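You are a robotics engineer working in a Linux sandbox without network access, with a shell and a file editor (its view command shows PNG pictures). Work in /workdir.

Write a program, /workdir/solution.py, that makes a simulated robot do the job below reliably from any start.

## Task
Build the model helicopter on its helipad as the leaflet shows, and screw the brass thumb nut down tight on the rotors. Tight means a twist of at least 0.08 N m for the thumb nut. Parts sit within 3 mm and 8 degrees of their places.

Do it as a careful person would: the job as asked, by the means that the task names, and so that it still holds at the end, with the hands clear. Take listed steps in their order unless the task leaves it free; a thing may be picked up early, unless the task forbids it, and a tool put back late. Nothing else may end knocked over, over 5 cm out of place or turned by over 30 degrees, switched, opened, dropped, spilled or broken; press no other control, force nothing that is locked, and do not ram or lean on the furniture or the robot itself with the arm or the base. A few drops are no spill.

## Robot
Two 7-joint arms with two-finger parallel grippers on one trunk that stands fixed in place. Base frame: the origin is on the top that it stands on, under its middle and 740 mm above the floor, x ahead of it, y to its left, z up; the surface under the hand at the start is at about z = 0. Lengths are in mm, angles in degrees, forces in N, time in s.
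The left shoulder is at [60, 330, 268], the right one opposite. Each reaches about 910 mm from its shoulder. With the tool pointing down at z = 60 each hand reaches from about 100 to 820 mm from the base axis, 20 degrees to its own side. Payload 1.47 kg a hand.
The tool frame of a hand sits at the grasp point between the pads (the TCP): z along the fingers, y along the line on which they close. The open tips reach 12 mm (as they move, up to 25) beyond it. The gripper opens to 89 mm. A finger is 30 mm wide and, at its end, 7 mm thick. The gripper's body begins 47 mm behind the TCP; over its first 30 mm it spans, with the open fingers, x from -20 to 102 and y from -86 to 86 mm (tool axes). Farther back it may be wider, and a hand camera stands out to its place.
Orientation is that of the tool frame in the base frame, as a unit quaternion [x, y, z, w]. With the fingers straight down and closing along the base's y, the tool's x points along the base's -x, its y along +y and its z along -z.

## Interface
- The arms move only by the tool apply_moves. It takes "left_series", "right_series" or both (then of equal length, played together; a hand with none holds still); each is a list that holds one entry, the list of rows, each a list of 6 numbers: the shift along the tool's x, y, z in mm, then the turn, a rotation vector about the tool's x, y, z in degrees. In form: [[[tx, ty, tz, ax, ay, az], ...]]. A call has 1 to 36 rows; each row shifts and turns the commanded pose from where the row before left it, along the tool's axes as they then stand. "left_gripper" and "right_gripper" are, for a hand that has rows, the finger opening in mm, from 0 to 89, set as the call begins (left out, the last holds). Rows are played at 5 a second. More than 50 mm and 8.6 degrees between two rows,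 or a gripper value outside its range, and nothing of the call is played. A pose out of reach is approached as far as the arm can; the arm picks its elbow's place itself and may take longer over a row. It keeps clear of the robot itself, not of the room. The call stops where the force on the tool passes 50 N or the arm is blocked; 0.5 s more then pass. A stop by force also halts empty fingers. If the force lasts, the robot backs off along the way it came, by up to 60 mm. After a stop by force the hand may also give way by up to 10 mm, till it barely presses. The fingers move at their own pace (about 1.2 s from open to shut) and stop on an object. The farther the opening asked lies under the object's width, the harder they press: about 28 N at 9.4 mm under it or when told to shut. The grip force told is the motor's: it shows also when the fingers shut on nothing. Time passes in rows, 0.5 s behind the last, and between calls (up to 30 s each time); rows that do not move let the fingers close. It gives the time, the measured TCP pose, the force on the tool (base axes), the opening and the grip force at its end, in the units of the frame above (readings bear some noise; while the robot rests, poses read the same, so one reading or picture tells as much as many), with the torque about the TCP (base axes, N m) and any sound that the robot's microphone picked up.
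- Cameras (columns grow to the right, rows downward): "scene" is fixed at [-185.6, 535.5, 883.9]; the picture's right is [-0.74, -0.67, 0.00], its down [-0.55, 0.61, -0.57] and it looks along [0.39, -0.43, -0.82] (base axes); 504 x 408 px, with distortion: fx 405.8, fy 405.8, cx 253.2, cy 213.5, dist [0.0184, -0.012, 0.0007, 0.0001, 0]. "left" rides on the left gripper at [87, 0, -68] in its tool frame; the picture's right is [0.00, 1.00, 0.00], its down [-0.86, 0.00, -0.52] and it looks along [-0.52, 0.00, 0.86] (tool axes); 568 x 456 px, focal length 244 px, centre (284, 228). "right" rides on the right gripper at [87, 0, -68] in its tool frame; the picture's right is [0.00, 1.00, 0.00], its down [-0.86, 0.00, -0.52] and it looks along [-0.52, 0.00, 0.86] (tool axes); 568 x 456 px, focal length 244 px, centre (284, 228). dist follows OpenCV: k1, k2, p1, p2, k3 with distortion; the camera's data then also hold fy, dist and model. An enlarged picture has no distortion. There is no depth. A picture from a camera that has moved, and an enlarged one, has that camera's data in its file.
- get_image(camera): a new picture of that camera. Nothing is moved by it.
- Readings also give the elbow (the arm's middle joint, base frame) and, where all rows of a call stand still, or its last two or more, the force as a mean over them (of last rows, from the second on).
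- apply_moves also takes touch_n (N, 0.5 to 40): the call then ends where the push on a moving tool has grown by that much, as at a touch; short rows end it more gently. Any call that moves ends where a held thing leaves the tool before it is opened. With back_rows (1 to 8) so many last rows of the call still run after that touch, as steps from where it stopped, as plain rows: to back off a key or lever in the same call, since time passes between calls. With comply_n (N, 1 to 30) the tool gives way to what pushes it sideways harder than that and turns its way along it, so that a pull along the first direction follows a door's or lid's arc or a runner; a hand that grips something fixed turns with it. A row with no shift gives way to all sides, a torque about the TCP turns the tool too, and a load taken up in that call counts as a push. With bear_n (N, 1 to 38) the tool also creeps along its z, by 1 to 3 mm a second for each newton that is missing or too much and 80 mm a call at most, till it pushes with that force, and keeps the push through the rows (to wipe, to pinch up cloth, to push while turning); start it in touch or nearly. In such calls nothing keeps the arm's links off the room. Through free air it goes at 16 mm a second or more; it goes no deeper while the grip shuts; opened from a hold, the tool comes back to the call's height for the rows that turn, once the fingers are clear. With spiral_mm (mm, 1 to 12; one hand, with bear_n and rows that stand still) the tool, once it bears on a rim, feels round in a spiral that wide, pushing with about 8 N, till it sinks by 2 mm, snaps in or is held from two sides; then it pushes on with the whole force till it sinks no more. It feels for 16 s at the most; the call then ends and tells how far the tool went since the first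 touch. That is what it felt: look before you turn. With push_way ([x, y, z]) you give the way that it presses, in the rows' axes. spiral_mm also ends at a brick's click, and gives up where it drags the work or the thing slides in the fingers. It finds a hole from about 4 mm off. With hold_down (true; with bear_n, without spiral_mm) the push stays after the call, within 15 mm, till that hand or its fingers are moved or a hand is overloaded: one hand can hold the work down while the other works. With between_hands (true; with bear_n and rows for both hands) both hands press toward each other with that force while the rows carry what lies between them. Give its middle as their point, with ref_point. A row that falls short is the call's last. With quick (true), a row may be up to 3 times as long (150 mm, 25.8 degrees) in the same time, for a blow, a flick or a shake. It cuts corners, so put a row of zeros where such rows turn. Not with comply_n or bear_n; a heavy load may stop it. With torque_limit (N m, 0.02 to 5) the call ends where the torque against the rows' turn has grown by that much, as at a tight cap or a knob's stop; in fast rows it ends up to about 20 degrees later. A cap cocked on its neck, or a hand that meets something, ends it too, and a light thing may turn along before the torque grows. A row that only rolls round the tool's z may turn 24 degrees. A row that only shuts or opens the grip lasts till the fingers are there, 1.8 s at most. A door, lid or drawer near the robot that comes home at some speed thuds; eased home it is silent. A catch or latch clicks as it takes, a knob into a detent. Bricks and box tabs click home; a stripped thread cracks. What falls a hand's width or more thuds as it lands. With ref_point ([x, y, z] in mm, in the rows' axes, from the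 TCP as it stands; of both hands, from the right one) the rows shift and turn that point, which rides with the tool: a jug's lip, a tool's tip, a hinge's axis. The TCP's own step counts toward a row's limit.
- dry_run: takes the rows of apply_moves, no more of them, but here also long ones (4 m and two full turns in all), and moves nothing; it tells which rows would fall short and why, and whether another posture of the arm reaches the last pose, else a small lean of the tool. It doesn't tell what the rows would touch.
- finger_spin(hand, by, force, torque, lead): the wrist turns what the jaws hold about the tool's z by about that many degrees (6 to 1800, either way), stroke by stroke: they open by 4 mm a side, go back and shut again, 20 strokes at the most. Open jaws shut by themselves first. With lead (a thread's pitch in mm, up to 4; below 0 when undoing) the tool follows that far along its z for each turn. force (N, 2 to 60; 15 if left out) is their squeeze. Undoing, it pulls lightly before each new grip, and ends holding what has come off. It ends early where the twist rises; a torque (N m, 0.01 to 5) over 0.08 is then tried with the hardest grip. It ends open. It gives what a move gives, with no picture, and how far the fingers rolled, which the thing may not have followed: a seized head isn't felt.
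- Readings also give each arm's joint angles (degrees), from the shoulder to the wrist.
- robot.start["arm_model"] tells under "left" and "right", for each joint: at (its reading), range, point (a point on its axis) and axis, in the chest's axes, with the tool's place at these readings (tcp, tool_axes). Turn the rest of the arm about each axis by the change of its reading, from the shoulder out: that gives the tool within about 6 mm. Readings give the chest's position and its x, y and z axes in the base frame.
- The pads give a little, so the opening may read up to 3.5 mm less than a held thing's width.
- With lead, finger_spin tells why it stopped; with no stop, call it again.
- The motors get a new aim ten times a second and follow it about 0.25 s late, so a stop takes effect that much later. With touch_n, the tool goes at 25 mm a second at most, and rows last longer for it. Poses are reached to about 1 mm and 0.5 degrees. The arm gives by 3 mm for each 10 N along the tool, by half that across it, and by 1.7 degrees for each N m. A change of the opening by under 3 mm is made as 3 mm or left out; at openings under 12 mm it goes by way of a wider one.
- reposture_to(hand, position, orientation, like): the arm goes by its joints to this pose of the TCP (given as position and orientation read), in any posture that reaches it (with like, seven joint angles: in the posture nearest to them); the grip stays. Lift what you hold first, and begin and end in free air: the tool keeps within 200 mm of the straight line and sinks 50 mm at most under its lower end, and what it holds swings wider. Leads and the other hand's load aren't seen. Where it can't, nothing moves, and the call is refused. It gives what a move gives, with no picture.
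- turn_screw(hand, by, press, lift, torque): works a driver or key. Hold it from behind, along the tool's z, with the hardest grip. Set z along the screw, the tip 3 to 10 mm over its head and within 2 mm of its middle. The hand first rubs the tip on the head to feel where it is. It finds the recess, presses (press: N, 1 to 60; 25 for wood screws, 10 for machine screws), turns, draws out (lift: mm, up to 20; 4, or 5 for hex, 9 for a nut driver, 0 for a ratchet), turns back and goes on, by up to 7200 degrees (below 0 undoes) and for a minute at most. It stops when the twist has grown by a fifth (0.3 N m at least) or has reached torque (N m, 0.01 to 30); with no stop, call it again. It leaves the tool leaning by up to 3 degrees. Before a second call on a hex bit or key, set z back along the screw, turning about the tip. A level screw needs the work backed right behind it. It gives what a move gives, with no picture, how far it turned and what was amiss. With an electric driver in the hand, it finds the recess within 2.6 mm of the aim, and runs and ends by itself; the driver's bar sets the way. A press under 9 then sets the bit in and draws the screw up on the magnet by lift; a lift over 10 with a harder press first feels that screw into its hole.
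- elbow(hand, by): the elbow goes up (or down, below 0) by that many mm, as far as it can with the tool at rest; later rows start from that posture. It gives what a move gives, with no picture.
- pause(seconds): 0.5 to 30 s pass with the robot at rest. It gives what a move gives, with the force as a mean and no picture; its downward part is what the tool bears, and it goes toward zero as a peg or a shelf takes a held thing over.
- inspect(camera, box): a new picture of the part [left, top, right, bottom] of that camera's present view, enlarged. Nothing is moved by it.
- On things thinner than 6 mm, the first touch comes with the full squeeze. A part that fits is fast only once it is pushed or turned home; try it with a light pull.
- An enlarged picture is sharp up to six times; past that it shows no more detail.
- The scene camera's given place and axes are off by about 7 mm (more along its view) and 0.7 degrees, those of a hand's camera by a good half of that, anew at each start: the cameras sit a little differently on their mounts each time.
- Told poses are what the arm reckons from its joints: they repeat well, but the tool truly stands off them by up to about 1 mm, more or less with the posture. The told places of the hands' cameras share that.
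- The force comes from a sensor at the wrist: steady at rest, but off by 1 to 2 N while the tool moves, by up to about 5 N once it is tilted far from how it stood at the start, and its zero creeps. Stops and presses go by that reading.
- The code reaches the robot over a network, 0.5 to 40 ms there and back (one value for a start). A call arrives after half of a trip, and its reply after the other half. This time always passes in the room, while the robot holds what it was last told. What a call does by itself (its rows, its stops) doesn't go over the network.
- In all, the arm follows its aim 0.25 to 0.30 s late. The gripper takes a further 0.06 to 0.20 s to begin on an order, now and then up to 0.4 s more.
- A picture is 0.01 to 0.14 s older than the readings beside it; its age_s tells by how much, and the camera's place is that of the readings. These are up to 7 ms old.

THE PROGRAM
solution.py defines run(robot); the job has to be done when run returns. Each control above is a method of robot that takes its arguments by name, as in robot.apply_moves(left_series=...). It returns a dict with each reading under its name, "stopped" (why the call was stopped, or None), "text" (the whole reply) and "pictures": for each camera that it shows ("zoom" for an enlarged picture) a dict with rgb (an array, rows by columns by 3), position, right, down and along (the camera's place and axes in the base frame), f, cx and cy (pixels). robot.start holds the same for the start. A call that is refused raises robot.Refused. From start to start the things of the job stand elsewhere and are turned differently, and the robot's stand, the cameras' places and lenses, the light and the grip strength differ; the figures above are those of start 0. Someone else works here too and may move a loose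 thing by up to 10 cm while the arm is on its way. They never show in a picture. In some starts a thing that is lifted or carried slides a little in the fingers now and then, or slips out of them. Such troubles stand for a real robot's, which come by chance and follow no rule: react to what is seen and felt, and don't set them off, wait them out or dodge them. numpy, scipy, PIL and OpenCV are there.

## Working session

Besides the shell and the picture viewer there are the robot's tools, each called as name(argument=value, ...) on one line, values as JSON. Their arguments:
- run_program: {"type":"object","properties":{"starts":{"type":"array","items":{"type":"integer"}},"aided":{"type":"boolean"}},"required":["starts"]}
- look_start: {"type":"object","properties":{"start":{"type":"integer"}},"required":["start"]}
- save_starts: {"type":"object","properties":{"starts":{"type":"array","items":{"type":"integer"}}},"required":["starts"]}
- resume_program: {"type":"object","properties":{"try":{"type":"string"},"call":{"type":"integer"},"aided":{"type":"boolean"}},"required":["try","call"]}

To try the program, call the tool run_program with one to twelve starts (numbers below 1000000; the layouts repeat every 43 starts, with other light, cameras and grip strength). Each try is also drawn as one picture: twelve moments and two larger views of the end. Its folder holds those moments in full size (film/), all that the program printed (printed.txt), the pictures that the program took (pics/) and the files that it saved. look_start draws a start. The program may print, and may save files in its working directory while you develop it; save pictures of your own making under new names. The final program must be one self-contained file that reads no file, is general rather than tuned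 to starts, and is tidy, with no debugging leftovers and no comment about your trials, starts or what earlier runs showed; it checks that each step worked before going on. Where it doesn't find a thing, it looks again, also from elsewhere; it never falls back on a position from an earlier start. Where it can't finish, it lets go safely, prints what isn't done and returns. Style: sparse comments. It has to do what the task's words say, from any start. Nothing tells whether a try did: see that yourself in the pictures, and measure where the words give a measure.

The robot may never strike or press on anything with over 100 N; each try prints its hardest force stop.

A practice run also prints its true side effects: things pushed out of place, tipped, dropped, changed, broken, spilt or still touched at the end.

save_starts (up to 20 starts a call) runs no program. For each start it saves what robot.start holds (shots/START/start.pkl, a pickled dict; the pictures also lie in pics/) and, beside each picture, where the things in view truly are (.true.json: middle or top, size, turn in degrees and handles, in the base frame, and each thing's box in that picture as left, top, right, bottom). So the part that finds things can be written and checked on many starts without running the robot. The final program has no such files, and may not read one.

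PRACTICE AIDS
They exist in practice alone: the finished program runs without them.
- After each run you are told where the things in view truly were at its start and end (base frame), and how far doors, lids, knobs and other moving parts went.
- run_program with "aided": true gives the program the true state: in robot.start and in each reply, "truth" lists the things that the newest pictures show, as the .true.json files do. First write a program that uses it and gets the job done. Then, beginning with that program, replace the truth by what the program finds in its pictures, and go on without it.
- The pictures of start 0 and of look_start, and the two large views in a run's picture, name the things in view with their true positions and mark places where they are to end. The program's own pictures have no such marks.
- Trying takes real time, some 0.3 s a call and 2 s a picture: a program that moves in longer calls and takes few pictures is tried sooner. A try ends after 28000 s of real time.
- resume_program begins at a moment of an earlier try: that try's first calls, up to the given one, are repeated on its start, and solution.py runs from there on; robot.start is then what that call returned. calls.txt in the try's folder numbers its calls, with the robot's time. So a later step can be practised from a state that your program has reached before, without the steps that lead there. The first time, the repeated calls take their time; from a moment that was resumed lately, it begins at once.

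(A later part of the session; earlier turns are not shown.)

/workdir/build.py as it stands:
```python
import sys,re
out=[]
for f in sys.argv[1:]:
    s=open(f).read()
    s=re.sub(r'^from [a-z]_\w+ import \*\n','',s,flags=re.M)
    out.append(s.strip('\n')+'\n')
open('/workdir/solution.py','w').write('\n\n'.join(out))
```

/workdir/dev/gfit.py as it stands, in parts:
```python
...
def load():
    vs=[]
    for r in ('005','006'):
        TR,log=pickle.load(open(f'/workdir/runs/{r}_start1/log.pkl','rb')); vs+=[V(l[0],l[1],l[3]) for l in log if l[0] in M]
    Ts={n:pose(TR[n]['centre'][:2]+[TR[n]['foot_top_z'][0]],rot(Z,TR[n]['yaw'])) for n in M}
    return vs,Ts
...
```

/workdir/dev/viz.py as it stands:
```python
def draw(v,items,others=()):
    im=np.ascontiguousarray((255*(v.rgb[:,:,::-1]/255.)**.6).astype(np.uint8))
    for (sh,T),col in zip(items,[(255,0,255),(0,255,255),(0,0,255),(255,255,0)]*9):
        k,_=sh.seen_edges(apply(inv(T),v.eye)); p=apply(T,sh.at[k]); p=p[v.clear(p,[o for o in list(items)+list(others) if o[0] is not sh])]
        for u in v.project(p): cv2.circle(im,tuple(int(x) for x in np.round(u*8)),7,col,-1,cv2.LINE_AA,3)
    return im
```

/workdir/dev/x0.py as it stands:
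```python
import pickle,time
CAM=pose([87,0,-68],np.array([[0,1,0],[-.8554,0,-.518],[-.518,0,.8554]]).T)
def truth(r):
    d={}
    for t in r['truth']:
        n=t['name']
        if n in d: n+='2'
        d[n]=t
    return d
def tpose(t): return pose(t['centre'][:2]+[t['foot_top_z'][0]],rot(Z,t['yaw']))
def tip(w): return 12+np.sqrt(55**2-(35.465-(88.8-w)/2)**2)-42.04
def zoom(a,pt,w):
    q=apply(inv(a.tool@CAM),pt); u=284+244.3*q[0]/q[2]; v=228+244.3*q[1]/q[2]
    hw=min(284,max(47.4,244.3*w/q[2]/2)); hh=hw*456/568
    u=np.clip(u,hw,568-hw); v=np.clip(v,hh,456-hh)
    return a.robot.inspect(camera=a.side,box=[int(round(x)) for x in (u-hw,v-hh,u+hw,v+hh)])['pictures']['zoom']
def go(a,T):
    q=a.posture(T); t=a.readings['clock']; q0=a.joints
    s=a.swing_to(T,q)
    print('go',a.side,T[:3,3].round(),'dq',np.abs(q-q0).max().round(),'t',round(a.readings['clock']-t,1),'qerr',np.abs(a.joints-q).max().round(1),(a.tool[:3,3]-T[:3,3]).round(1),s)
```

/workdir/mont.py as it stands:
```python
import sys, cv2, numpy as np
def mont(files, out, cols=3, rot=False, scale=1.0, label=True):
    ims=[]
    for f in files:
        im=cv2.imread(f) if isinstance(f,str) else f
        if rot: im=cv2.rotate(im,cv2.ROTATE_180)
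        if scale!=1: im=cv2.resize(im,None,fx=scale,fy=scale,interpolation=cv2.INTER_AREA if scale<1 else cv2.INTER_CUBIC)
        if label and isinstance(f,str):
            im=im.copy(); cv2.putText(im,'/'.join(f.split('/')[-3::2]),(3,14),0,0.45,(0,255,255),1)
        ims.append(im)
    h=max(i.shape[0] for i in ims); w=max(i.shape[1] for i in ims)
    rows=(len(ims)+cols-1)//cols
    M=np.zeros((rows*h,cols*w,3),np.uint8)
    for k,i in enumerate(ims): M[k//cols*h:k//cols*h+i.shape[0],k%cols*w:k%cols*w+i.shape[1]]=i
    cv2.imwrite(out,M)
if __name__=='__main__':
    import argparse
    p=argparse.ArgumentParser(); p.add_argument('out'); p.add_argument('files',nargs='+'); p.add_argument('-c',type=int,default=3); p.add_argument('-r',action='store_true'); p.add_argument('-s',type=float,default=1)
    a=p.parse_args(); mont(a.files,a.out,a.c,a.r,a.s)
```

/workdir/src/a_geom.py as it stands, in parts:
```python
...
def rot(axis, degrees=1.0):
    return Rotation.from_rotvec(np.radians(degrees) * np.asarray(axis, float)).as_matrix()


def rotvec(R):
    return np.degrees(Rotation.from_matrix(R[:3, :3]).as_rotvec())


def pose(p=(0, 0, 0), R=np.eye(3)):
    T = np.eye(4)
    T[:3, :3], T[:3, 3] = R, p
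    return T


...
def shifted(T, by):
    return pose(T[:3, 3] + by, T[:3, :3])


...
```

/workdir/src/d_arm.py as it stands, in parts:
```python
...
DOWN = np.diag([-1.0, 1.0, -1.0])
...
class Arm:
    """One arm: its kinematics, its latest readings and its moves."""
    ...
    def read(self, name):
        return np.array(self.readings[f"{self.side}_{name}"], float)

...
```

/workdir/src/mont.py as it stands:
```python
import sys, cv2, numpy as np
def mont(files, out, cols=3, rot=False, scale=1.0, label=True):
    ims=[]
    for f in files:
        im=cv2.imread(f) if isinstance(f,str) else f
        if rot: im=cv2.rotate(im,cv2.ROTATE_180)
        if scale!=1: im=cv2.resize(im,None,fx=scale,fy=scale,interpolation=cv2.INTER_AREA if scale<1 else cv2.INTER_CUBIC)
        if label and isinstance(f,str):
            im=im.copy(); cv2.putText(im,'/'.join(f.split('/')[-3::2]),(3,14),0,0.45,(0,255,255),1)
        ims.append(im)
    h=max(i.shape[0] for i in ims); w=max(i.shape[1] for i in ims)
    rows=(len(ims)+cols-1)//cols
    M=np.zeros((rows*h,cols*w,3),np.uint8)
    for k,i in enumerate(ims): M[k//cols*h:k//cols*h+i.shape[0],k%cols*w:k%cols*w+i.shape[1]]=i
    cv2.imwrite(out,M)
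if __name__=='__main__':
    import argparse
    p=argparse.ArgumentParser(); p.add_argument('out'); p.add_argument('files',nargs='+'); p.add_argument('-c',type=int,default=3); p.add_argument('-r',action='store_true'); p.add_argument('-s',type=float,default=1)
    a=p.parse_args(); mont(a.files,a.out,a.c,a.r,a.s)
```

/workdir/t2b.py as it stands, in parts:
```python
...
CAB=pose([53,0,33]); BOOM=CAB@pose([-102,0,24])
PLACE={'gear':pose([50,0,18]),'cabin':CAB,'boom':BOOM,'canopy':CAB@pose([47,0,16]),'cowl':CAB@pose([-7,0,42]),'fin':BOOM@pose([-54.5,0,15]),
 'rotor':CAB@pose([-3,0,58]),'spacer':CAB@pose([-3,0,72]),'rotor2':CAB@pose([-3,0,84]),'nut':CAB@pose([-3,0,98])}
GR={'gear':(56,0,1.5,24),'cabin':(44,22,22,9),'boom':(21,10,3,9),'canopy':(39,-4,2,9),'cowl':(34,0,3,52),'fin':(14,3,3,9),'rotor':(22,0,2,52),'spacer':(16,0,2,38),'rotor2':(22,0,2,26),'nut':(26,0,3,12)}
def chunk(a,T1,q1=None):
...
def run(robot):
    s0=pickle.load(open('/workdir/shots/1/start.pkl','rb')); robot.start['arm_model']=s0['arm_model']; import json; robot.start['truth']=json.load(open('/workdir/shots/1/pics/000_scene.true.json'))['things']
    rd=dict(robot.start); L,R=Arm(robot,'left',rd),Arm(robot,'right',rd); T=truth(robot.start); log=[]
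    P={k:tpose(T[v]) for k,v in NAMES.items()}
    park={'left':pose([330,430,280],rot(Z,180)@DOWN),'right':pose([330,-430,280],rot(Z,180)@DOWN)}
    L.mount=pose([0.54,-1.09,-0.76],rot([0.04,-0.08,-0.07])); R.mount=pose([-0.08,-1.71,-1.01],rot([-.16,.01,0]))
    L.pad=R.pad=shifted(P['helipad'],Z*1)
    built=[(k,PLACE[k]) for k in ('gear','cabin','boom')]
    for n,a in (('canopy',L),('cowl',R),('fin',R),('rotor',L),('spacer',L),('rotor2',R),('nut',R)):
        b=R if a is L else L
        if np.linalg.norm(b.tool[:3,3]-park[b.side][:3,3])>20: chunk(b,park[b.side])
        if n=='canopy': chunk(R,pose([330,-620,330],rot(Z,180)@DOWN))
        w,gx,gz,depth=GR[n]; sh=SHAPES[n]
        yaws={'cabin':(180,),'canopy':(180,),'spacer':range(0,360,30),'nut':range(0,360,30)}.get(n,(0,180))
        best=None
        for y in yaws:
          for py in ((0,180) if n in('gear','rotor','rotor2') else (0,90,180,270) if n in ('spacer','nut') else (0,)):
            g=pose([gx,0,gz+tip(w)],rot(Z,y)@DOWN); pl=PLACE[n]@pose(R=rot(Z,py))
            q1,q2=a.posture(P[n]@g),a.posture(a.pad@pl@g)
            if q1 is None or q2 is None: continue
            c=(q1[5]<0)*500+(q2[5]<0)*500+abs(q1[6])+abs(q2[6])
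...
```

resume_program(try="013_start1", call=92, aided=true)

```text
start 1: the program crashed; ended at 137 s after 18 calls; force stops 0; side effects: canopy is still touched; picture: runs/015_start1/film.png
truly, at the start (base frame, mm): helipad middle [217.0, 5.0, 37.0], turned -90.0 degrees; landing gear middle [334.0, 117.0, 16.0], turned -136.0 degrees; cabin middle [265.0, 307.0, 63.0], turned -90.0 degrees; canopy middle [228.0, -342.0, 21.0], turned -113.0 degrees; tail boom middle [352.0, 297.0, 20.0], turned 86.0 degrees; tail fin middle [270.0, -395.0, 17.0], turned -12.0 degrees; engine cowl middle [281.0, -185.0, 16.0], turned -104.0 degrees; rotor middle [420.0, 55.0, 15.0], turned -84.0 degrees; rotor middle [350.0, -235.0, 15.0], turned -90.0 degrees; rotor spacer middle [183.0, 319.0, 14.0], turned 176.0 degrees; thumb nut middle [287.0, -287.0, 15.0], turned 158.0 degrees; helicopter leaflet middle [555.0, 5.0, 133.0], turned -90.0 degrees; helicopter project board middle [285.0, 5.0, 6.0], turned -90.0 degrees
truly, at the end (base frame, mm): helipad middle [217.0, 5.0, 37.0], turned -90.0 degrees; landing gear middle [217.0, -45.0, 34.0], turned 90.0 degrees; cabin middle [217.0, -48.0, 96.0], turned -90.0 degrees; canopy middle [216.0, -336.0, 176.0], turned -114.0 degrees; tail boom middle [217.0, 54.0, 77.0], turned -90.0 degrees; tail fin middle [270.0, -395.0, 17.0], turned -12.0 degrees; engine cowl middle [281.0, -185.0, 16.0], turned -104.0 degrees; rotor middle [420.0, 55.0, 15.0], turned -84.0 degrees; rotor middle [350.0, -235.0, 15.0], turned -90.0 degrees; rotor spacer middle [183.0, 319.0, 14.0], turned 176.0 degrees; thumb nut middle [287.0, -287.0, 15.0], turned 158.0 degrees; tray middle [160.0, -760.0, 15.0], turned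 -90.0 degrees; helicopter project board middle [285.0, 5.0, 6.0], turned -90.0 degrees
== canopy left [ 76.  58.   0.  61.   0.  61. -37.] [ 70.   9.   0. 132.  -0.  39. -20.] 121
 found (array([ 0.74, -0.9 , -1.71]), array([ 0.51,  0.01, -0.73])) 0.85
 grip None 42.0
refused [ 65.  28.  19.  86. -15.  70. -24.]
refused [ 63.  42.  28.  66. -23.  77. -25.]
refused [ 62.  49.  33.  56. -27.  81. -26.]
refused [ 62.  49.  33.  56. -27.  81. -26.]
refused [ 61.  51.  34.  54. -28.  82. -26.]
Traceback (most recent call last):
  File "solution.py", line 630, in run
    H=shifted(goal,Z*(depth+90)); chunk(a,H,next(a.postures(H,q2[5]<0)))
                                  ~~~~~^^^^^^^^^^^^^^^^^^^^^^^^^^^^^^^^^
  File "solution.py", line 586, in chunk
    a.swing_to(T1 if t>1-1e-6 else a.forward(q)[0],q); done=t
    ~~~~~~~~~~^^^^^^^^^^^^^^^^^^^^^^^^^^^^^^^^^^^^^^^
  File "solution.py", line 538, in swing_to
    reply = self.call("reposture_to", hand=self.side, position=T[:3, 3].tolist(), like=np.round(q, 2).tolist(),
  File "solution.py", line 508, in call
    reply = getattr(self.robot, name)(**arguments)
Refused: it found no way there; nothing moved
```

```bash
cd /workdir && tail -22 runs/015_start1/calls.txt; ls runs/015_start1/film
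```

```text
84 109.1 s apply_moves
85 109.1 s inspect
86 111.1 s apply_moves
87 112.7 s apply_moves
88 113.8 s apply_moves
89 114.8 s apply_moves
90 114.8 s inspect
91 116.4 s apply_moves
92 117.6 s reposture_to
93 119.0 s reposture_to
94 121.1 s reposture_to
95 123.5 s reposture_to
96 125.0 s reposture_to
97 127.0 s apply_moves
98 127.0 s inspect
99 128.9 s apply_moves
100 128.9 s inspect
101 130.5 s apply_moves
102 132.2 s apply_moves
103 134.1 s apply_moves
104 135.8 s apply_moves
105 136.9 s reposture_to
00_116s.png
01_116s.png
02_123s.png
03_123s.png
04_123s.png
05_123s.png
06_131s.png
07_131s.png
08_131s.png
09_131s.png
10_137s.png
11_137s.png
```

View /workdir/runs/015_start1/film.png

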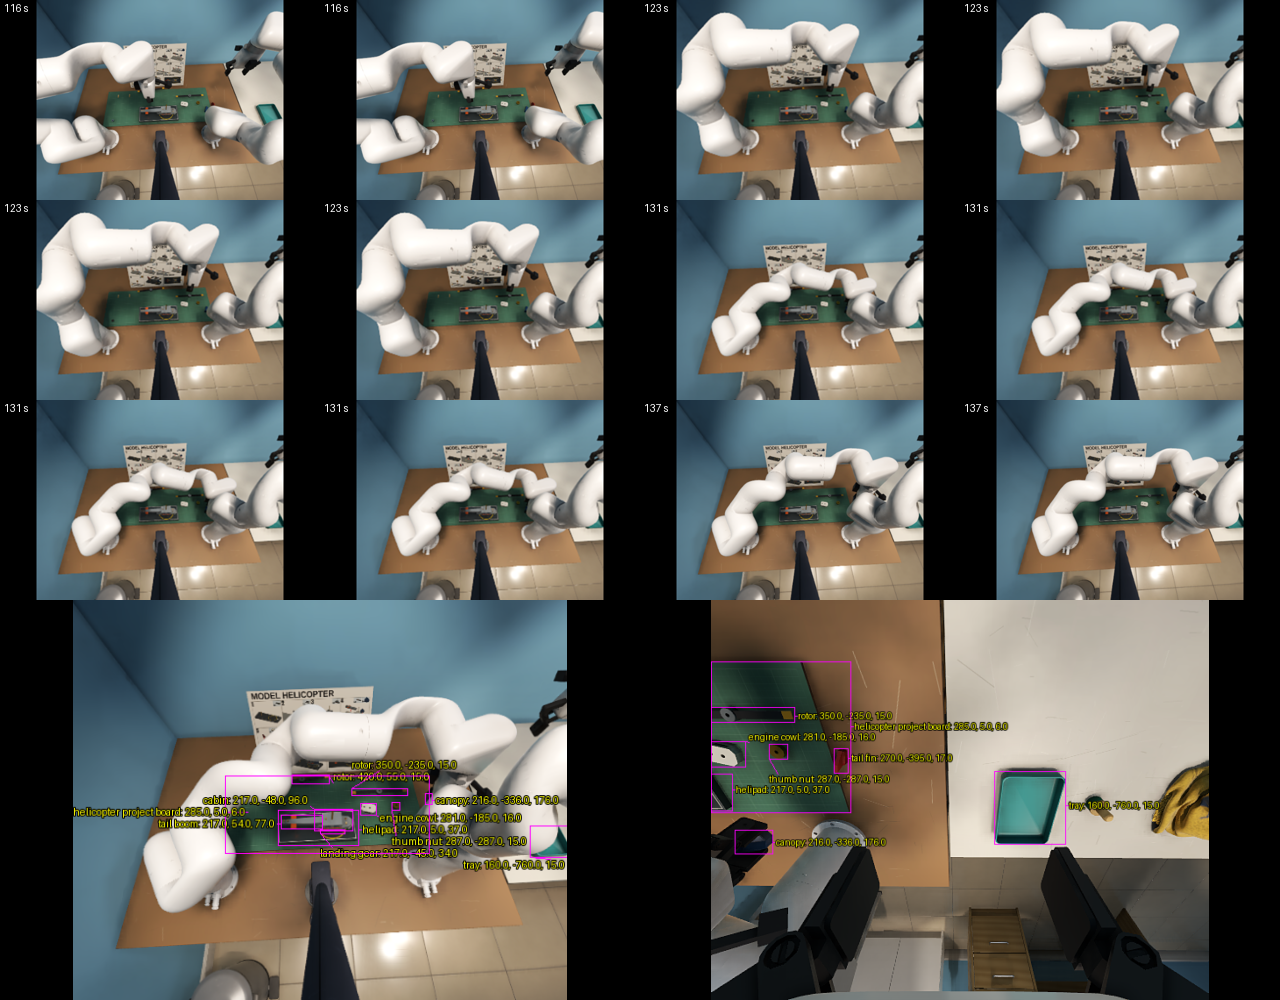

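```bash
cd /workdir && cat > t3.py <<'E'
def run(robot):
    rd=dict(robot.start); L,R=Arm(robot,'left',rd),Arm(robot,'right',rd)
    go(R,pose([330,-620,330],rot(Z,180)@DOWN))
    go(L,pose([330,0,200],rot(Z,180)@DOWN))
    def dry(a,goals):
        keep=a.aim; rows=[]
        for g,n in goals:
            d=np.linalg.norm(g[:3,3]-a.aim[:3,3]); 
            s=a.aim; shift,turn=g[:3,3]-s[:3,3],rotvec(s[:3,:3].T@g[:3,:3])
            rows+=[np.r_[(s[:3,:3]@rot(turn,i/n)).T@shift/n,turn/n].tolist() for i in range(n)]; a.aim=g
        a.aim=keep; t=time.time()
        r=robot.dry_run(**{a.side+'_series':[rows]}); print(round(time.time()-t,2),{k:v for k,v in r.items() if k!='pictures'})
    dry(L,[(pose([60,0,200],rot(Z,180)@DOWN),27)])
    dry(L,[(pose([330,-250,100],rot(Z,180)@DOWN),3),(pose([60,-330,100],rot(Z,180)@DOWN),28)])
    dry(L,[(pose([400,330,100],rot(Z,180)@DOWN),3),(pose([100,330,100],rot(Z,180)@DOWN),30)])
    pickle.dump(robot.start['arm_model'],open('am.pkl','wb'))
    print(robot.start['arm_model'])
E
python3 build.py src/a_geom.py src/d_arm.py dev/x0.py t3.py
```

```text
(no output)
```

run_program(starts=[1])

```text
start 1: the program ran to its end; ended at 8 s after 5 calls; force stops 0; side effects: none; picture: runs/016_start1/film.png
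truly, at the start (base frame, mm): helipad middle [217.0, 5.0, 37.0], turned -90.0 degrees; landing gear middle [334.0, 117.0, 16.0], turned -136.0 degrees; cabin middle [265.0, 307.0, 63.0], turned -90.0 degrees; canopy middle [228.0, -342.0, 21.0], turned -113.0 degrees; tail boom middle [352.0, 297.0, 20.0], turned 86.0 degrees; tail fin middle [270.0, -395.0, 17.0], turned -12.0 degrees; engine cowl middle [281.0, -185.0, 16.0], turned -104.0 degrees; rotor middle [420.0, 55.0, 15.0], turned -84.0 degrees; rotor middle [350.0, -235.0, 15.0], turned -90.0 degrees; rotor spacer middle [183.0, 319.0, 14.0], turned 176.0 degrees; thumb nut middle [287.0, -287.0, 15.0], turned 158.0 degrees; helicopter leaflet middle [555.0, 5.0, 133.0], turned -90.0 degrees; helicopter project board middle [285.0, 5.0, 6.0], turned -90.0 degrees
truly, at the end (base frame, mm): helipad middle [217.0, 5.0, 37.0], turned -90.0 degrees; landing gear middle [334.0, 117.0, 16.0], turned -136.0 degrees; cabin middle [265.0, 307.0, 63.0], turned -90.0 degrees; canopy middle [228.0, -342.0, 21.0], turned -113.0 degrees; tail boom middle [352.0, 297.0, 20.0], turned 86.0 degrees; tail fin middle [270.0, -395.0, 17.0], turned -12.0 degrees; engine cowl middle [281.0, -185.0, 16.0], turned -104.0 degrees; rotor middle [420.0, 55.0, 15.0], turned -84.0 degrees; rotor middle [350.0, -235.0, 15.0], turned -90.0 degrees; rotor spacer middle [183.0, 319.0, 14.0], turned 176.0 degrees; thumb nut middle [287.0, -287.0, 15.0], turned 158.0 degrees; helicopter project board middle [285.0, 5.0, 6.0], turned -90.0 degrees; helicopter leaflet middle [555.0, 5.0, 133.0], turned -90.0 degrees; tray middle [160.0, -760.0, 15.0], turned -90.0 degrees
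0.5 -0.1] None
0.78 {'stopped': None, 'text': 'every row is in reach', 'every row is in reach': ''}
1.63 {'stopped': None, 'text': 'left hand would fall short: row 15, 16, 17, 18, 19, 20, 21, 22, 23, 24, 25, 26, 27, 28, 29, 30, 31 (row 15: the arm would meet the other arm; short by 10.0 mm and 0.0 degrees; no clear posture reaches the last pose from here)', 'left hand would fall short': 'row 15, 16, 17, 18, 19, 20, 21, 22, 23, 24, 25, 26, 27, 28, 29, 30, 31 (row 15: the arm would meet the other arm; short by 10.0 mm and 0.0 degrees; no clear posture reaches the last pose from here)'}
1.65 {'stopped': None, 'text': 'left hand would fall short: row 24, 25, 26, 27, 28, 29, 30, 31, 32, 33 (row 24: joint 2, 4 at its end (1 is at the shoulder); short by 10.0 mm and 0.0 degrees; no clear posture reaches the last pose from here)', 'left hand would fall short': 'row 24, 25, 26, 27, 28, 29, 30, 31, 32, 33 (row 24: joint 2, 4 at its end (1 is at the shoulder); short by 10.0 mm and 0.0 degrees; no clear posture reaches the last pose from here)'}
{'left': {'at': [38.82, -14.57, -14.36, 126.94, -3.9, 67.26, -153.61], 'range': [[-175.0, 175.0], [-116.0, 118.0], [-175.0, 175.0], [-3.0, 181.0], [-175.0, 175.0], [-95.0, 178.0], [-175.0, 175.0]], 'point': [[60.0, 330.0, 0.0], [60.0, 330.0, 0.0], [2.6, 376.2, 283.6], [49.1, 355.5, 296.4], [361.1, 206.4, 235.2], [361.1, 206.4, 235.2], [429.2, 172.7, 138.1]], 'axis': [[0.0, 0.0, -1.0], [0.6268, 0.7792, 0.0], [0.196, -0.1577, -0.9679], [0.4202, 0.9053, -0.0624], [-0.8259, 0.41, 0.387], [0.4448, 0.8956, 0.0004], [0.0002, -0.0005, 1.0]], 'slides': [False, False, False, False, False, False, False], 'tcp': [429.1, 172.8, -11.7], 'tool_axes': [[-1.0, 0.0003, 0.0002], [0.0003, 1.0, 0.0005], [-0.0002, 0.0005, -1.0]]}, 'right': {'at': [60.77, -27.41,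 -23.25, 124.09, -10.55, 81.44, -138.48], 'range': [[-175.0, 175.0], [-116.0, 118.0], [-175.0, 175.0], [-3.0, 181.0], [-175.0, 175.0], [-95.0, 178.0], [-175.0, 175.0]], 'point': [[60.0, -330.0, 0.0], [60.0, -330.0, 0.0], [-5.9, -447.7, 260.1], [33.1, -420.5, 282.3], [304.8, -199.4, 307.3], [304.8, -199.4, 307.3], [361.8, -148.9, 210.4]], 'axis': [[0.0, 0.0, 1.0], [-0.8726, 0.4884, 0.0], [-0.2249, -0.4018, 0.8877], [-0.6306, 0.7545, 0.1818], [0.7412, 0.655, -0.1473], [-0.6621, 0.7494, 0.0006], [0.0007, 0.0015, -1.0]], 'slides': [False, False, False, False, False, False, False], 'tcp': [361.9, -148.7, 60.6], 'tool_axes': [[-1.0, 0.001, -0.0007], [0.001, 1.0, 0.0015], [0.0007, 0.0015, -1.0]]}}
```

```bash
cd /workdir && python3 - <<'E'
import pickle,sys,numpy as np
sys.path.insert(0,'src')
from mont import mont
ims=[]
for s in range(12):
    d=pickle.load(open(f'shots/{s}/start.pkl','rb')); p=d['pictures']['scene']
    print(s,np.round(p['position']),np.round(p['along'],2),p['rgb'].shape,round(p['f']),d['chest position'],np.round(d['arm_model']['left']['point'][0]))
    ims.append(p['rgb'][:,:,::-1])
mont(ims,'tmp/a.png',4,scale=0.75)
E
```

```text
0 [-186.  536.  884.] [ 0.39 -0.43 -0.82] (408, 504, 3) 406 [-0.2, -0.1, 268.0] [ 60. 330.   0.]
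1 [-94.  -3. 780.] [ 0.45 -0.02 -0.89] (408, 504, 3) 241 [0.0, 0.2, 268.1] [ 60. 330.   0.]
2 [ -69.  -36. 1072.] [ 0.32 -0.   -0.95] (408, 504, 3) 529 [0.0, -0.2, 267.9] [ 60. 330.   0.]
3 [-1.000e+00 -9.000e+01  1.033e+03] [ 0.31  0.25 -0.92] (408, 504, 3) 501 [0.0, 0.0, 268.0] [ 60. 330.   0.]
4 [  27. -106. 1064.] [ 0.25  0.22 -0.94] (408, 504, 3) 526 [-0.0, 0.0, 268.1] [ 60. 330.   0.]
5 [-91.  -2. 783.] [ 0.48 -0.02 -0.88] (408, 504, 3) 245 [0.1, -0.1, 268.0] [ 60. 330.   0.]
6 [ -631. -1023.  1252.] [ 0.53  0.52 -0.67] (408, 504, 3) 562 [-0.2, -0.3, 267.9] [ 60. 330.   0.]
7 [ -38.   42. 1051.] [ 0.29 -0.06 -0.95] (408, 504, 3) 506 [0.1, -0.0, 268.0] [ 60. 330.   0.]
8 [  46.  -54. 1052.] [ 0.18  0.01 -0.98] (408, 504, 3) 498 [-0.0, 0.1, 267.9] [ 60. 330.   0.]
9 [-164. -371.  935.] [ 0.46  0.37 -0.81] (408, 504, 3) 562 [-0.0, 0.1, 267.9] [ 60. 330.   0.]
10 [-107. -445.  982.] [ 0.35  0.47 -0.81] (408, 504, 3) 562 [0.0, -0.0, 267.9] [ 60. 330.   0.]
11 [-160. -494.  785.] [ 0.54  0.5  -0.68] (408, 504, 3) 562 [0.1, 0.0, 267.9] [ 60. 330.   0.]
```

View /workdir/tmp/a.png

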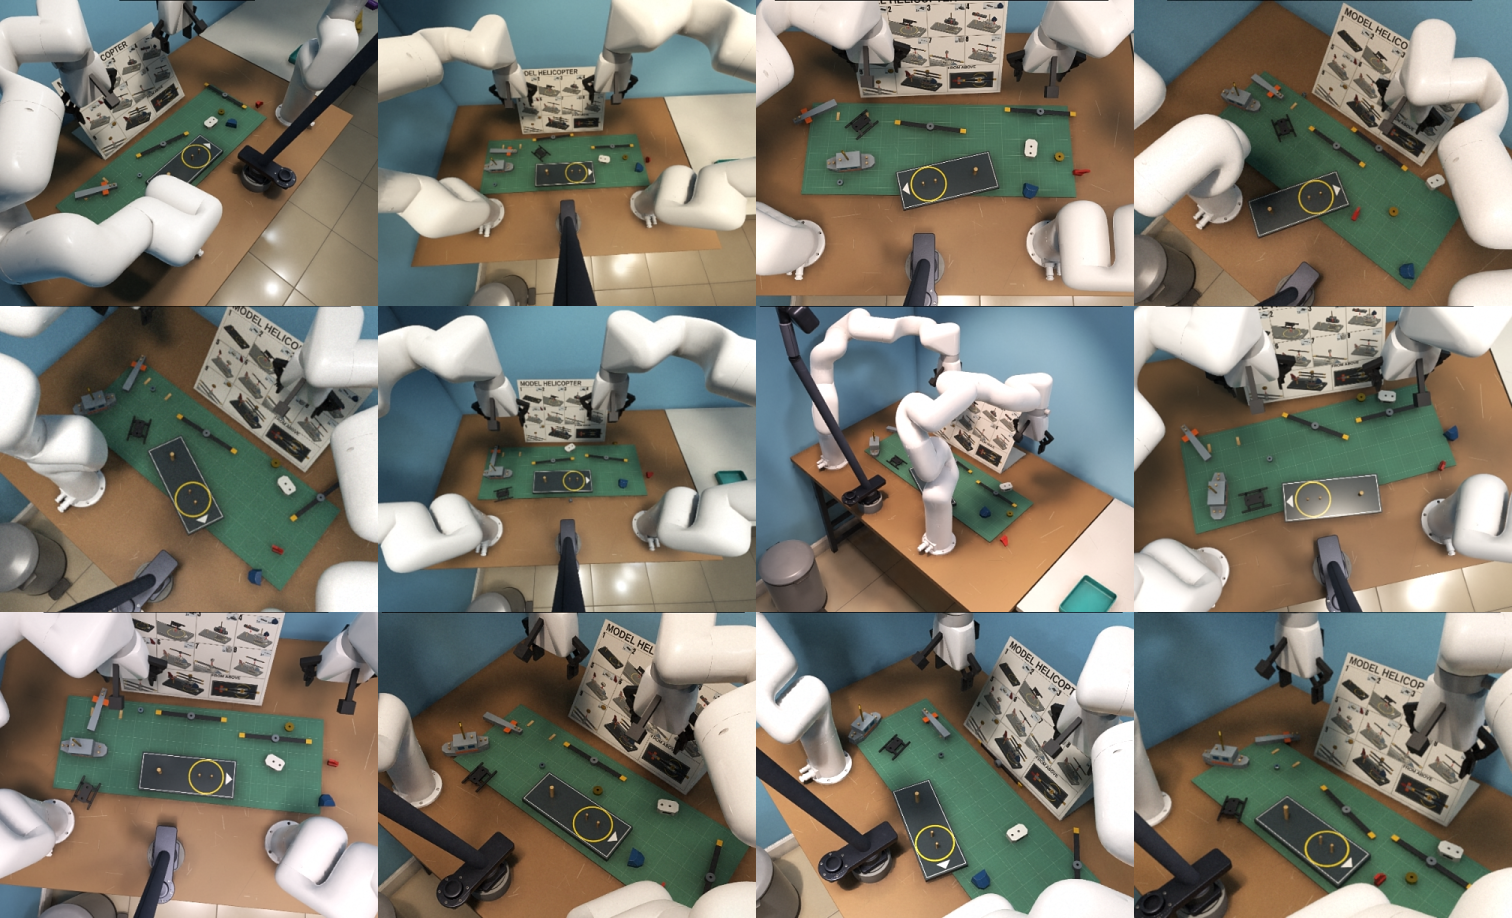

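```bash
cd /workdir && python3 - <<'E'
s=open('t2b.py').read()
s=s.replace("        if n=='canopy': chunk(R,pose([330,-620,330],rot(Z,180)@DOWN))\n","")
s=s.replace("pose([330,430,280]","pose([270,340,520]").replace("pose([330,-430,280]","pose([270,-340,520]")
open('t2b.py','w').write(s)
E
python3 build.py src/a_geom.py src/b_models.py src/c_vision.py src/d_arm.py dev/x0.py dev/viz.py t2b.py
```

```text
(no output)
```

resume_program(try="013_start1", call=92, aided=true)

```text
start 1: the program crashed; ended at 123 s after 9 calls; force stops 0; side effects: none; picture: runs/017_start1/film.png
truly, at the start (base frame, mm): helipad middle [217.0, 5.0, 37.0], turned -90.0 degrees; landing gear middle [334.0, 117.0, 16.0], turned -136.0 degrees; cabin middle [265.0, 307.0, 63.0], turned -90.0 degrees; canopy middle [228.0, -342.0, 21.0], turned -113.0 degrees; tail boom middle [352.0, 297.0, 20.0], turned 86.0 degrees; tail fin middle [270.0, -395.0, 17.0], turned -12.0 degrees; engine cowl middle [281.0, -185.0, 16.0], turned -104.0 degrees; rotor middle [420.0, 55.0, 15.0], turned -84.0 degrees; rotor middle [350.0, -235.0, 15.0], turned -90.0 degrees; rotor spacer middle [183.0, 319.0, 14.0], turned 176.0 degrees; thumb nut middle [287.0, -287.0, 15.0], turned 158.0 degrees; helicopter leaflet middle [555.0, 5.0, 133.0], turned -90.0 degrees; helicopter project board middle [285.0, 5.0, 6.0], turned -90.0 degrees
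truly, at the end (base frame, mm): helipad middle [217.0, 5.0, 37.0], turned -90.0 degrees; landing gear middle [217.0, -45.0, 34.0], turned 90.0 degrees; cabin middle [217.0, -48.0, 96.0], turned -90.0 degrees; canopy middle [228.0, -342.0, 21.0], turned -113.0 degrees; tail boom middle [217.0, 54.0, 77.0], turned -90.0 degrees; tail fin middle [270.0, -395.0, 17.0], turned -12.0 degrees; engine cowl middle [281.0, -185.0, 16.0], turned -104.0 degrees; rotor middle [420.0, 55.0, 15.0], turned -84.0 degrees; rotor middle [350.0, -235.0, 15.0], turned -90.0 degrees; rotor spacer middle [183.0, 319.0, 14.0], turned 176.0 degrees; thumb nut middle [287.0, -287.0, 15.0], turned 158.0 degrees; helicopter project board middle [285.0, 5.0, 6.0], turned -90.0 degrees; helicopter leaflet middle [555.0, 5.0, 133.0], turned -90.0 degrees
== canopy left [ 76.  58.   0.  61.   0.  61. -37.] [ 70.   9.   0. 132.  -0.  39. -20.] 119
refused [ 76.  52.   0.  51.   0.  78. -37.]
refused [ 71.  31.   1.  73.   1.  76. -35.]
refused [ 71.  31.   1.  73.   1.  76. -35.]
refused [ 71.  31.   1.  73.   1.  76. -35.]
refused [ 71.  29.   1.  76.   1.  76. -35.]
Traceback (most recent call last):
  File "solution.py", line 620, in run
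    H=shifted(P[n]@g,Z*130); chunk(a,H,next(a.postures(H,q1[5]<0))); a.grip(w+16)
                             ~~~~~^^^^^^^^^^^^^^^^^^^^^^^^^^^^^^^^^
  File "solution.py", line 586, in chunk
    a.swing_to(T1 if t>1-1e-6 else a.forward(q)[0],q); done=t
    ~~~~~~~~~~^^^^^^^^^^^^^^^^^^^^^^^^^^^^^^^^^^^^^^^
  File "solution.py", line 538, in swing_to
    reply = self.call("reposture_to", hand=self.side, position=T[:3, 3].tolist(), like=np.round(q, 2).tolist(),
  File "solution.py", line 508, in call
    reply = getattr(self.robot, name)(**arguments)
Refused: it found no way there; nothing moved
```

```bash
cd /workdir && python3 - <<'E'
s=open('t2b.py').read()
s=s.replace("('canopy',L),('cowl',R),('fin',R)","('cowl',R)")
s=s.replace("pose([270,340,520]","pose([330,430,300]").replace("pose([270,-340,520]","pose([330,-430,300]")
open('t2b.py','w').write(s)
E
python3 build.py src/a_geom.py src/b_models.py src/c_vision.py src/d_arm.py dev/x0.py dev/viz.py t2b.py
```

```text
(no output)
```

resume_program(try="013_start1", call=92, aided=true)

```text
start 1: the program crashed; ended at 180 s after 55 calls; force stops 0; side effects: none; picture: runs/018_start1/film.png
truly, at the start (base frame, mm): helipad middle [217.0, 5.0, 37.0], turned -90.0 degrees; landing gear middle [334.0, 117.0, 16.0], turned -136.0 degrees; cabin middle [265.0, 307.0, 63.0], turned -90.0 degrees; canopy middle [228.0, -342.0, 21.0], turned -113.0 degrees; tail boom middle [352.0, 297.0, 20.0], turned 86.0 degrees; tail fin middle [270.0, -395.0, 17.0], turned -12.0 degrees; engine cowl middle [281.0, -185.0, 16.0], turned -104.0 degrees; rotor middle [420.0, 55.0, 15.0], turned -84.0 degrees; rotor middle [350.0, -235.0, 15.0], turned -90.0 degrees; rotor spacer middle [183.0, 319.0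, 14.0], turned 176.0 degrees; thumb nut middle [287.0, -287.0, 15.0], turned 158.0 degrees; helicopter leaflet middle [555.0, 5.0, 133.0], turned -90.0 degrees; helicopter project board middle [285.0, 5.0, 6.0], turned -90.0 degrees
truly, at the end (base frame, mm): helipad middle [217.0, 5.0, 37.0], turned -90.0 degrees; landing gear middle [217.0, -45.0, 34.0], turned 90.0 degrees; cabin middle [217.0, -48.0, 96.0], turned -90.0 degrees; canopy middle [228.0, -342.0, 21.0], turned -113.0 degrees; tail boom middle [217.0, 54.0, 77.0], turned -90.0 degrees; tail fin middle [270.0, -395.0, 17.0], turned -12.0 degrees; engine cowl middle [217.0, -41.0, 99.0], turned -97.0 degrees; rotor middle [217.0, -45.0, 114.0], turned -90.0 degrees; rotor middle [350.0, -235.0, 15.0], turned -90.0 degrees; rotor spacer middle [183.0, 319.0, 14.0], turned 176.0 degrees; thumb nut middle [287.0, -287.0, 15.0], turned 158.0 degrees; helicopter project board middle [285.0, 5.0, 6.0], turned -90.0 degrees; helicopter leaflet middle [555.0, 5.0, 133.0], turned -90.0 degrees
== cowl right [-107.  -15.  133.  141. -158.  -30.  112.] [ 61. -16.   0. 155.  -0.  41. -29.] 121
 found (array([0.04, 0.11, 1.13]), array([ 0.09,  0.05, -0.43])) 0.94
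 grip None 34.0
refused [  6. -27.  32. 137. -77.   4.  38.]
 inhand (array([0.56, 0.09, 0.43]), array([ 0.28,  0.21, -0.01])) 0.83
 pad (array([-0.72,  0.58, -0.04]), array([-0.  ,  0.01, -0.27])) 0.81
 err [-1.27 -1.67 -7.71]
 down stopped in row 3 (right hand): the force on the tool changed by as much as was asked; the commanded pose now lies on the row's line, as far along as the tool got (array([-1.43,  0.28, 62.91]), array([0.03, 0.1 , 0.05])) [ 0.2 -0.1 -0.2]
 press None (array([-0.47,  0.52, 58.81]), array([0.11, 0.18, 0.05])) [ 0.  -0.4  1.4]
 after (array([-0.15, -0.11, -7.37]), array([ 0.03, -0.19, -0.41])) 0.07
== rotor left [ 37.  16.   0. 132.  -0.  31. -47.] [ 67.  -3.   0. 139.   0.  45. -23.] 155
 found (array([ 0.89, -1.46, -1.27]), array([ 0.31,  0.4 , -0.54])) 0.93
 grip None 22.0
 inhand (array([ 1.65, -0.46,  1.34]), array([ 0.03, -0.27,  0.16])) 0.92
 pad (array([ 0.91, -1.03, -1.23]), array([ 0.01,  0.05, -0.1 ])) 0.83
 err [-0.38  0.26 -0.03]
 down stopped in row 20 (left hand): the force on the tool changed by as much as was asked; the commanded pose now lies on the row's line, as far along as the tool got (array([0.52, 0.04, 8.64]), array([-0.09, -0.16,  0.04])) [ 0.  -0.1  0.2]
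 press None (array([0.86, 0.28, 8.44]), array([-0.01, -0.24,  0.2 ])) [-0.6  2.5 11.6]
 after (array([ 0.1 , -0.24,  3.06]), array([-0.  , -2.94,  0.19])) 0.76
Traceback (most recent call last):
  File "solution.py", line 618, in run
    _,g,pl,q1,q2=best
    ^^^^^^^^^^^^
TypeError: cannot unpack non-iterable NoneType object
```

```bash
cd /workdir && tail -1 runs/018_start1/calls.txt && python3 - <<'E'
s=open('t2b.py').read()
s=s.replace("('cowl',R),('rotor',L),('spacer',L),","")
s=s.replace("'rotor2':CAB@pose([-3,0,84]),'nut':CAB@pose([-3,0,98])","'rotor2':CAB@pose([-3,0,80]),'nut':CAB@pose([-3,0,94])").replace("'rotor':CAB@pose([-3,0,58])","'rotor':CAB@pose([-3,0,66])").replace("(22,0,2,26),'nut':(26,0,3,12)","(22,0,2,30),'nut':(26,0,3,16)")
s=s.replace("('gear','cabin','boom')]","('gear','cabin','boom','rotor')]").replace("L.pad=R.pad=shifted(P['helipad'],Z*1)","L.pad=R.pad=shifted(P['helipad'],Z*1.2)")
open('t2c.py','w').write(s)
E
python3 build.py src/a_geom.py src/b_models.py src/c_vision.py src/d_arm.py dev/x0.py dev/viz.py t2c.py
```

```text
146 179.9 s apply_moves
```

resume_program(try="018_start1", call=146, aided=true)

```text
start 1: the program ran to its end; ended at 388 s after 59 calls; force stops 0; side effects: none; picture: runs/019_start1/film.png
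truly, at the start (base frame, mm): helipad middle [217.0, 5.0, 37.0], turned -90.0 degrees; landing gear middle [334.0, 117.0, 16.0], turned -136.0 degrees; cabin middle [265.0, 307.0, 63.0], turned -90.0 degrees; canopy middle [228.0, -342.0, 21.0], turned -113.0 degrees; tail boom middle [352.0, 297.0, 20.0], turned 86.0 degrees; tail fin middle [270.0, -395.0, 17.0], turned -12.0 degrees; engine cowl middle [281.0, -185.0, 16.0], turned -104.0 degrees; rotor middle [420.0, 55.0, 15.0], turned -84.0 degrees; rotor middle [350.0, -235.0, 15.0], turned -90.0 degrees; rotor spacer middle [183.0, 319.0, 14.0], turned 176.0 degrees; thumb nut middle [287.0, -287.0, 15.0], turned 158.0 degrees; helicopter leaflet middle [555.0, 5.0, 133.0], turned -90.0 degrees; helicopter project board middle [285.0, 5.0, 6.0], turned -90.0 degrees
truly, at the end (base frame, mm): helipad middle [217.0, 5.0, 37.0], turned -90.0 degrees; landing gear middle [217.0, -45.0, 34.0], turned 90.0 degrees; cabin middle [217.0, -48.0, 96.0], turned -89.0 degrees; canopy middle [228.0, -342.0, 21.0], turned -113.0 degrees; tail boom middle [217.0, 54.0, 77.0], turned -91.0 degrees; tail fin middle [270.0, -395.0, 17.0], turned -12.0 degrees; engine cowl middle [217.0, -40.0, 91.0], turned -89.0 degrees; rotor middle [217.0, -45.0, 106.0], turned -85.0 degrees; rotor middle [347.0, -141.0, 19.0], turned -110.0 degrees; rotor spacer middle [183.0, 319.0, 14.0], turned 176.0 degrees; thumb nut middle [217.0, -45.0, 146.0], turned 95.0 degrees; helicopter project board middle [285.0, 5.0, 6.0], turned -90.0 degrees; helicopter leaflet middle [555.0, 5.0, 133.0], turned -90.0 degrees
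ot_top_z': [143.0, 156.0]}]
clock: 322.2
left_position: [330.0, 430.3, 299.8]
left_orientation: [1.0, -0.001, -0.002, -0.001]
left_ft_force: [-0.2, 0.1, -0.1]
left_mean force: [-0.23, 0.01, 0.01]
left_ft_torque: [-0.02, -0.05, 0.0]
left_gripper_width: 36.0
left_finger_force: 0.0
left_joint angles: [-19.5, -37.8, -0.6, 138.1, -0.5, 79.9, -19.9]
left_elbow: [-70.9, 284.1, 532.0]
right_position: [217.3, -44.6, 167.7]
right_orientation: [-0.703, 0.711, 0.004, 0.005]
right_ft_force: [0.0, 0.5, -0.3]
right_mean force: [0.19, 0.42, -0.58]
right_ft_torque: [-0.06, 0.01, 0.0]
right_gripper_width: 39.2
right_finger_force: 0.0
righ
(array([0.85, 0.45, 3.89]), array([ -1.48,  -0.84, 179.23])) [{'name': 'thumb nut', 'centre': [217.0, -45.0, 148.0], 'size': [26.0, 26.0, 13.0], 'yaw': 101.0, 'tilt': 0, 'foot_top_z': [141.0, 154.0]}]
clock: 372.4
left_position: [330.0, 430.3, 299.8]
left_orientation: [1.0, -0.001, -0.002, -0.001]
left_ft_force: [-0.3, -0.1, 0.3]
left_mean force: [-0.3, 0.03, 0.1]
left_ft_torque: [0.01, -0.06, 0.0]
left_gripper_width: 36.0
left_finger_force: 0.0
left_joint angles: [-19.5, -37.8, -0.6, 138.1, -0.5, 79.9, -19.9]
left_elbow: [-70.9, 284.1, 532.0]
right_position: [216.8, -44.5, 164.2]
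right_orientation: [-0.705, 0.71, -0.004, 0.008]
right_ft_force: [0.2, 0.0, -0.2]
right_mean force: [0.21, 0.1, -0.18]
right_ft_torque: [0.01, 0.04, 0.0]
right_gripper_width: 38.0
right_finger_force: 0.1
right_joi
(array([0.74, 0.52, 0.38]), array([ -0.85,   0.56, 179.48])) [{'name': 'thumb nut', 'centre': [217.0, -45.0, 146.0], 'size': [26.0, 26.0, 13.0], 'yaw': 104.0, 'tilt': 0, 'foot_top_z': [139.0, 152.0]}]
clock: 385.1
left_position: [330.0, 430.4, 299.8]
left_orientation: [1.0, -0.001, -0.002, -0.001]
left_ft_force: [-0.2, 0.0, 0.1]
left_mean force: [-0.19, 0.0, 0.08]
left_ft_torque: [-0.01, -0.04, 0.0]
left_gripper_width: 36.0
left_finger_force: 0.0
left_joint angles: [-19.5, -37.8, -0.6, 138.1, -0.5, 79.9, -19.9]
left_elbow: [-70.9, 284.1, 532.0]
right_position: [216.7, -44.6, 164.0]
right_orientation: [-0.649, 0.761, -0.001, 0.009]
right_ft_force: [0.3, 0.4, -0.1]
right_mean force: [0.16, 0.32, -0.11]
right_ft_torque: [-0.06, 0.05, 0.0]
right_gripper_width: 38.0
right_finger_force: 0.1
right
(array([0.84, 0.56, 0.19]), array([ -1.37,   0.33, 170.8 ])) [{'name': 'thumb nut', 'centre': [217.0, -45.0, 146.0], 'size': [26.0, 26.0, 13.0], 'yaw': 95.0, 'tilt': 0, 'foot_top_z': [139.0, 152.0]}]
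 after (array([0.32, 0.25, 4.18]), array([0.5 , 0.27, 4.54])) 0.91
```

```bash
cd /workdir && grep -v '^left_\|^right_' runs/019_start1/printed.txt | cut -c1-330; tail -62 runs/019_start1/calls.txt | tr '\n' ';'; python3 - <<'E'
import pickle,sys
sys.path.insert(0,'src')
from mont import mont
log=pickle.load(open('runs/019_start1/log.pkl','rb'))
mont([l[3] for l in log if l[0]!='cal'],'tmp/a.png',4,scale=.65)
E
```

```text
== rotor2 right [ 18.  -6.   0. 163.  -0.  23. -72.] [ 61. -22.   0. 153.  -0.  50. -29.] 186
 found (array([ 0.2 , -0.32,  0.07]), array([-0.05, -0.65, -0.19])) 0.55
 grip None 0.0
 inhand (array([-2.34, -0.43,  2.28]), array([-0.13,  0.48, -0.05])) 0.34
 pad (array([-0.77,  0.58, -0.19]), array([-0.01,  0.03, -0.24])) 0.8
 err [0.01 0.27 0.36]
 down stopped in row 5 (right hand): the force on the tool changed by as much as was asked; the commanded pose now lies on the row's line, as far along as the tool got (array([ 0.06, -0.11, 29.24]), array([-0.01, -0.03, -0.09])) [0.6 0.2 0.3]
 press None (array([-1.28,  0.65, 29.25]), array([ 0.15,  0.3 , -0.09])) [-0.8 -2.7 11.6]
 after (array([ 0.09,  0.04, -8.08]), array([ 0.05, -0.83,  0.31])) 0.6
== nut right [-114.  -11.  117.  148. -158.  -28.    6.] [ 61. -24.   0. 151.   0.  52. -29.] 205
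 found (array([-0.55, -0.32,  0.35]), array([ 0.1 , -0.18, -2.7 ])) 0.87
 grip None 26.0
refused [ -1. -30.  27. 139. -76.   5. -15.]
 inhand (array([-0.83, -0.51,  0.03]), array([-0.5 ,  0.5 , -0.25])) 0.93
 pad (array([-0.01, -0.1 , -0.16]), array([-0.  ,  0.03, -0.01])) 0.81
 err [-0.22  0.04  0.33]
 down stopped in row 6 (right hand): the force on the tool changed by as much as was asked; the commanded pose now lies on the row's line, as far along as the tool got (array([-0.17, -0.17, 10.38]), array([0.1 , 0.09, 0.05])) [ 0.4 -0.3  0.1]
clock: 272.1
(array([ 0.57, -0.  ,  6.98]), array([ -0.59,  -0.96, 179.72])) [{'name': 'thumb nut', 'centre': [217.0, -45.0, 150.0], 'size': [26.0, 26.0, 13.0], 'yaw': 97.0, 'tilt': 0, 'foot_top_z': [143.0, 156.0]}]
clock: 322.2
righ
(array([0.85, 0.45, 3.89]), array([ -1.48,  -0.84, 179.23])) [{'name': 'thumb nut', 'centre': [217.0, -45.0, 148.0], 'size': [26.0, 26.0, 13.0], 'yaw': 101.0, 'tilt': 0, 'foot_top_z': [141.0, 154.0]}]
clock: 372.4
(array([0.74, 0.52, 0.38]), array([ -0.85,   0.56, 179.48])) [{'name': 'thumb nut', 'centre': [217.0, -45.0, 146.0], 'size': [26.0, 26.0, 13.0], 'yaw': 104.0, 'tilt': 0, 'foot_top_z': [139.0, 152.0]}]
clock: 385.1
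right
(array([0.84, 0.56, 0.19]), array([ -1.37,   0.33, 170.8 ])) [{'name': 'thumb nut', 'centre': [217.0, -45.0, 146.0], 'size': [26.0, 26.0, 13.0], 'yaw': 95.0, 'tilt': 0, 'foot_top_z': [139.0, 152.0]}]
 after (array([0.32, 0.25, 4.18]), array([0.5 , 0.27, 4.54])) 0.91
143 179.8 s apply_moves;144 181.3 s apply_moves;145 181.3 s inspect;146 182.3 s apply_moves;147 184.1 s reposture_to;148 185.6 s reposture_to;149 187.4 s reposture_to;150 188.5 s apply_moves;151 188.5 s inspect;152 189.7 s apply_moves;153 189.7 s inspect;154 190.5 s apply_moves;155 191.5 s apply_moves;156 192.8 s apply_moves;157 194.4 s apply_moves;158 195.9 s reposture_to;159 196.0 s inspect;160 196.0 s inspect;161 197.8 s apply_moves;162 197.9 s inspect;163 199.4 s apply_moves;164 200.8 s apply_moves;165 203.1 s apply_moves;166 204.2 s apply_moves;167 204.3 s inspect;168 205.3 s apply_moves;169 206.9 s reposture_to;170 208.5 s reposture_to;171 210.0 s reposture_to;172 211.5 s reposture_to;173 212.4 s apply_moves;174 212.5 s inspect;175 213.8 s apply_moves;176 213.9 s inspect;177 214.7 s apply_moves;178 215.7 s apply_moves;179 217.0 s apply_moves;180 218.6 s apply_moves;181 220.0 s reposture_to;182 221.2 s reposture_to;183 222.3 s reposture_to;184 223.4 s reposture_to;185 224.6 s reposture_to;186 225.7 s reposture_to;187 226.8 s reposture_to;188 226.8 s inspect;189 226.9 s inspect;190 228.9 s apply_moves;191 228.9 s inspect;192 230.8 s apply_moves;193 272.1 s finger_spin;194 272.1 s inspect;195 322.2 s finger_spin;196 322.3 s inspect;197 372.4 s finger_spin;198 372.4 s inspect;199 385.1 s finger_spin;200 385.1 s inspect;201 385.9 s apply_moves;202 387.0 s apply_moves;203 387.1 s inspect;204 388.0 s apply_moves;
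```

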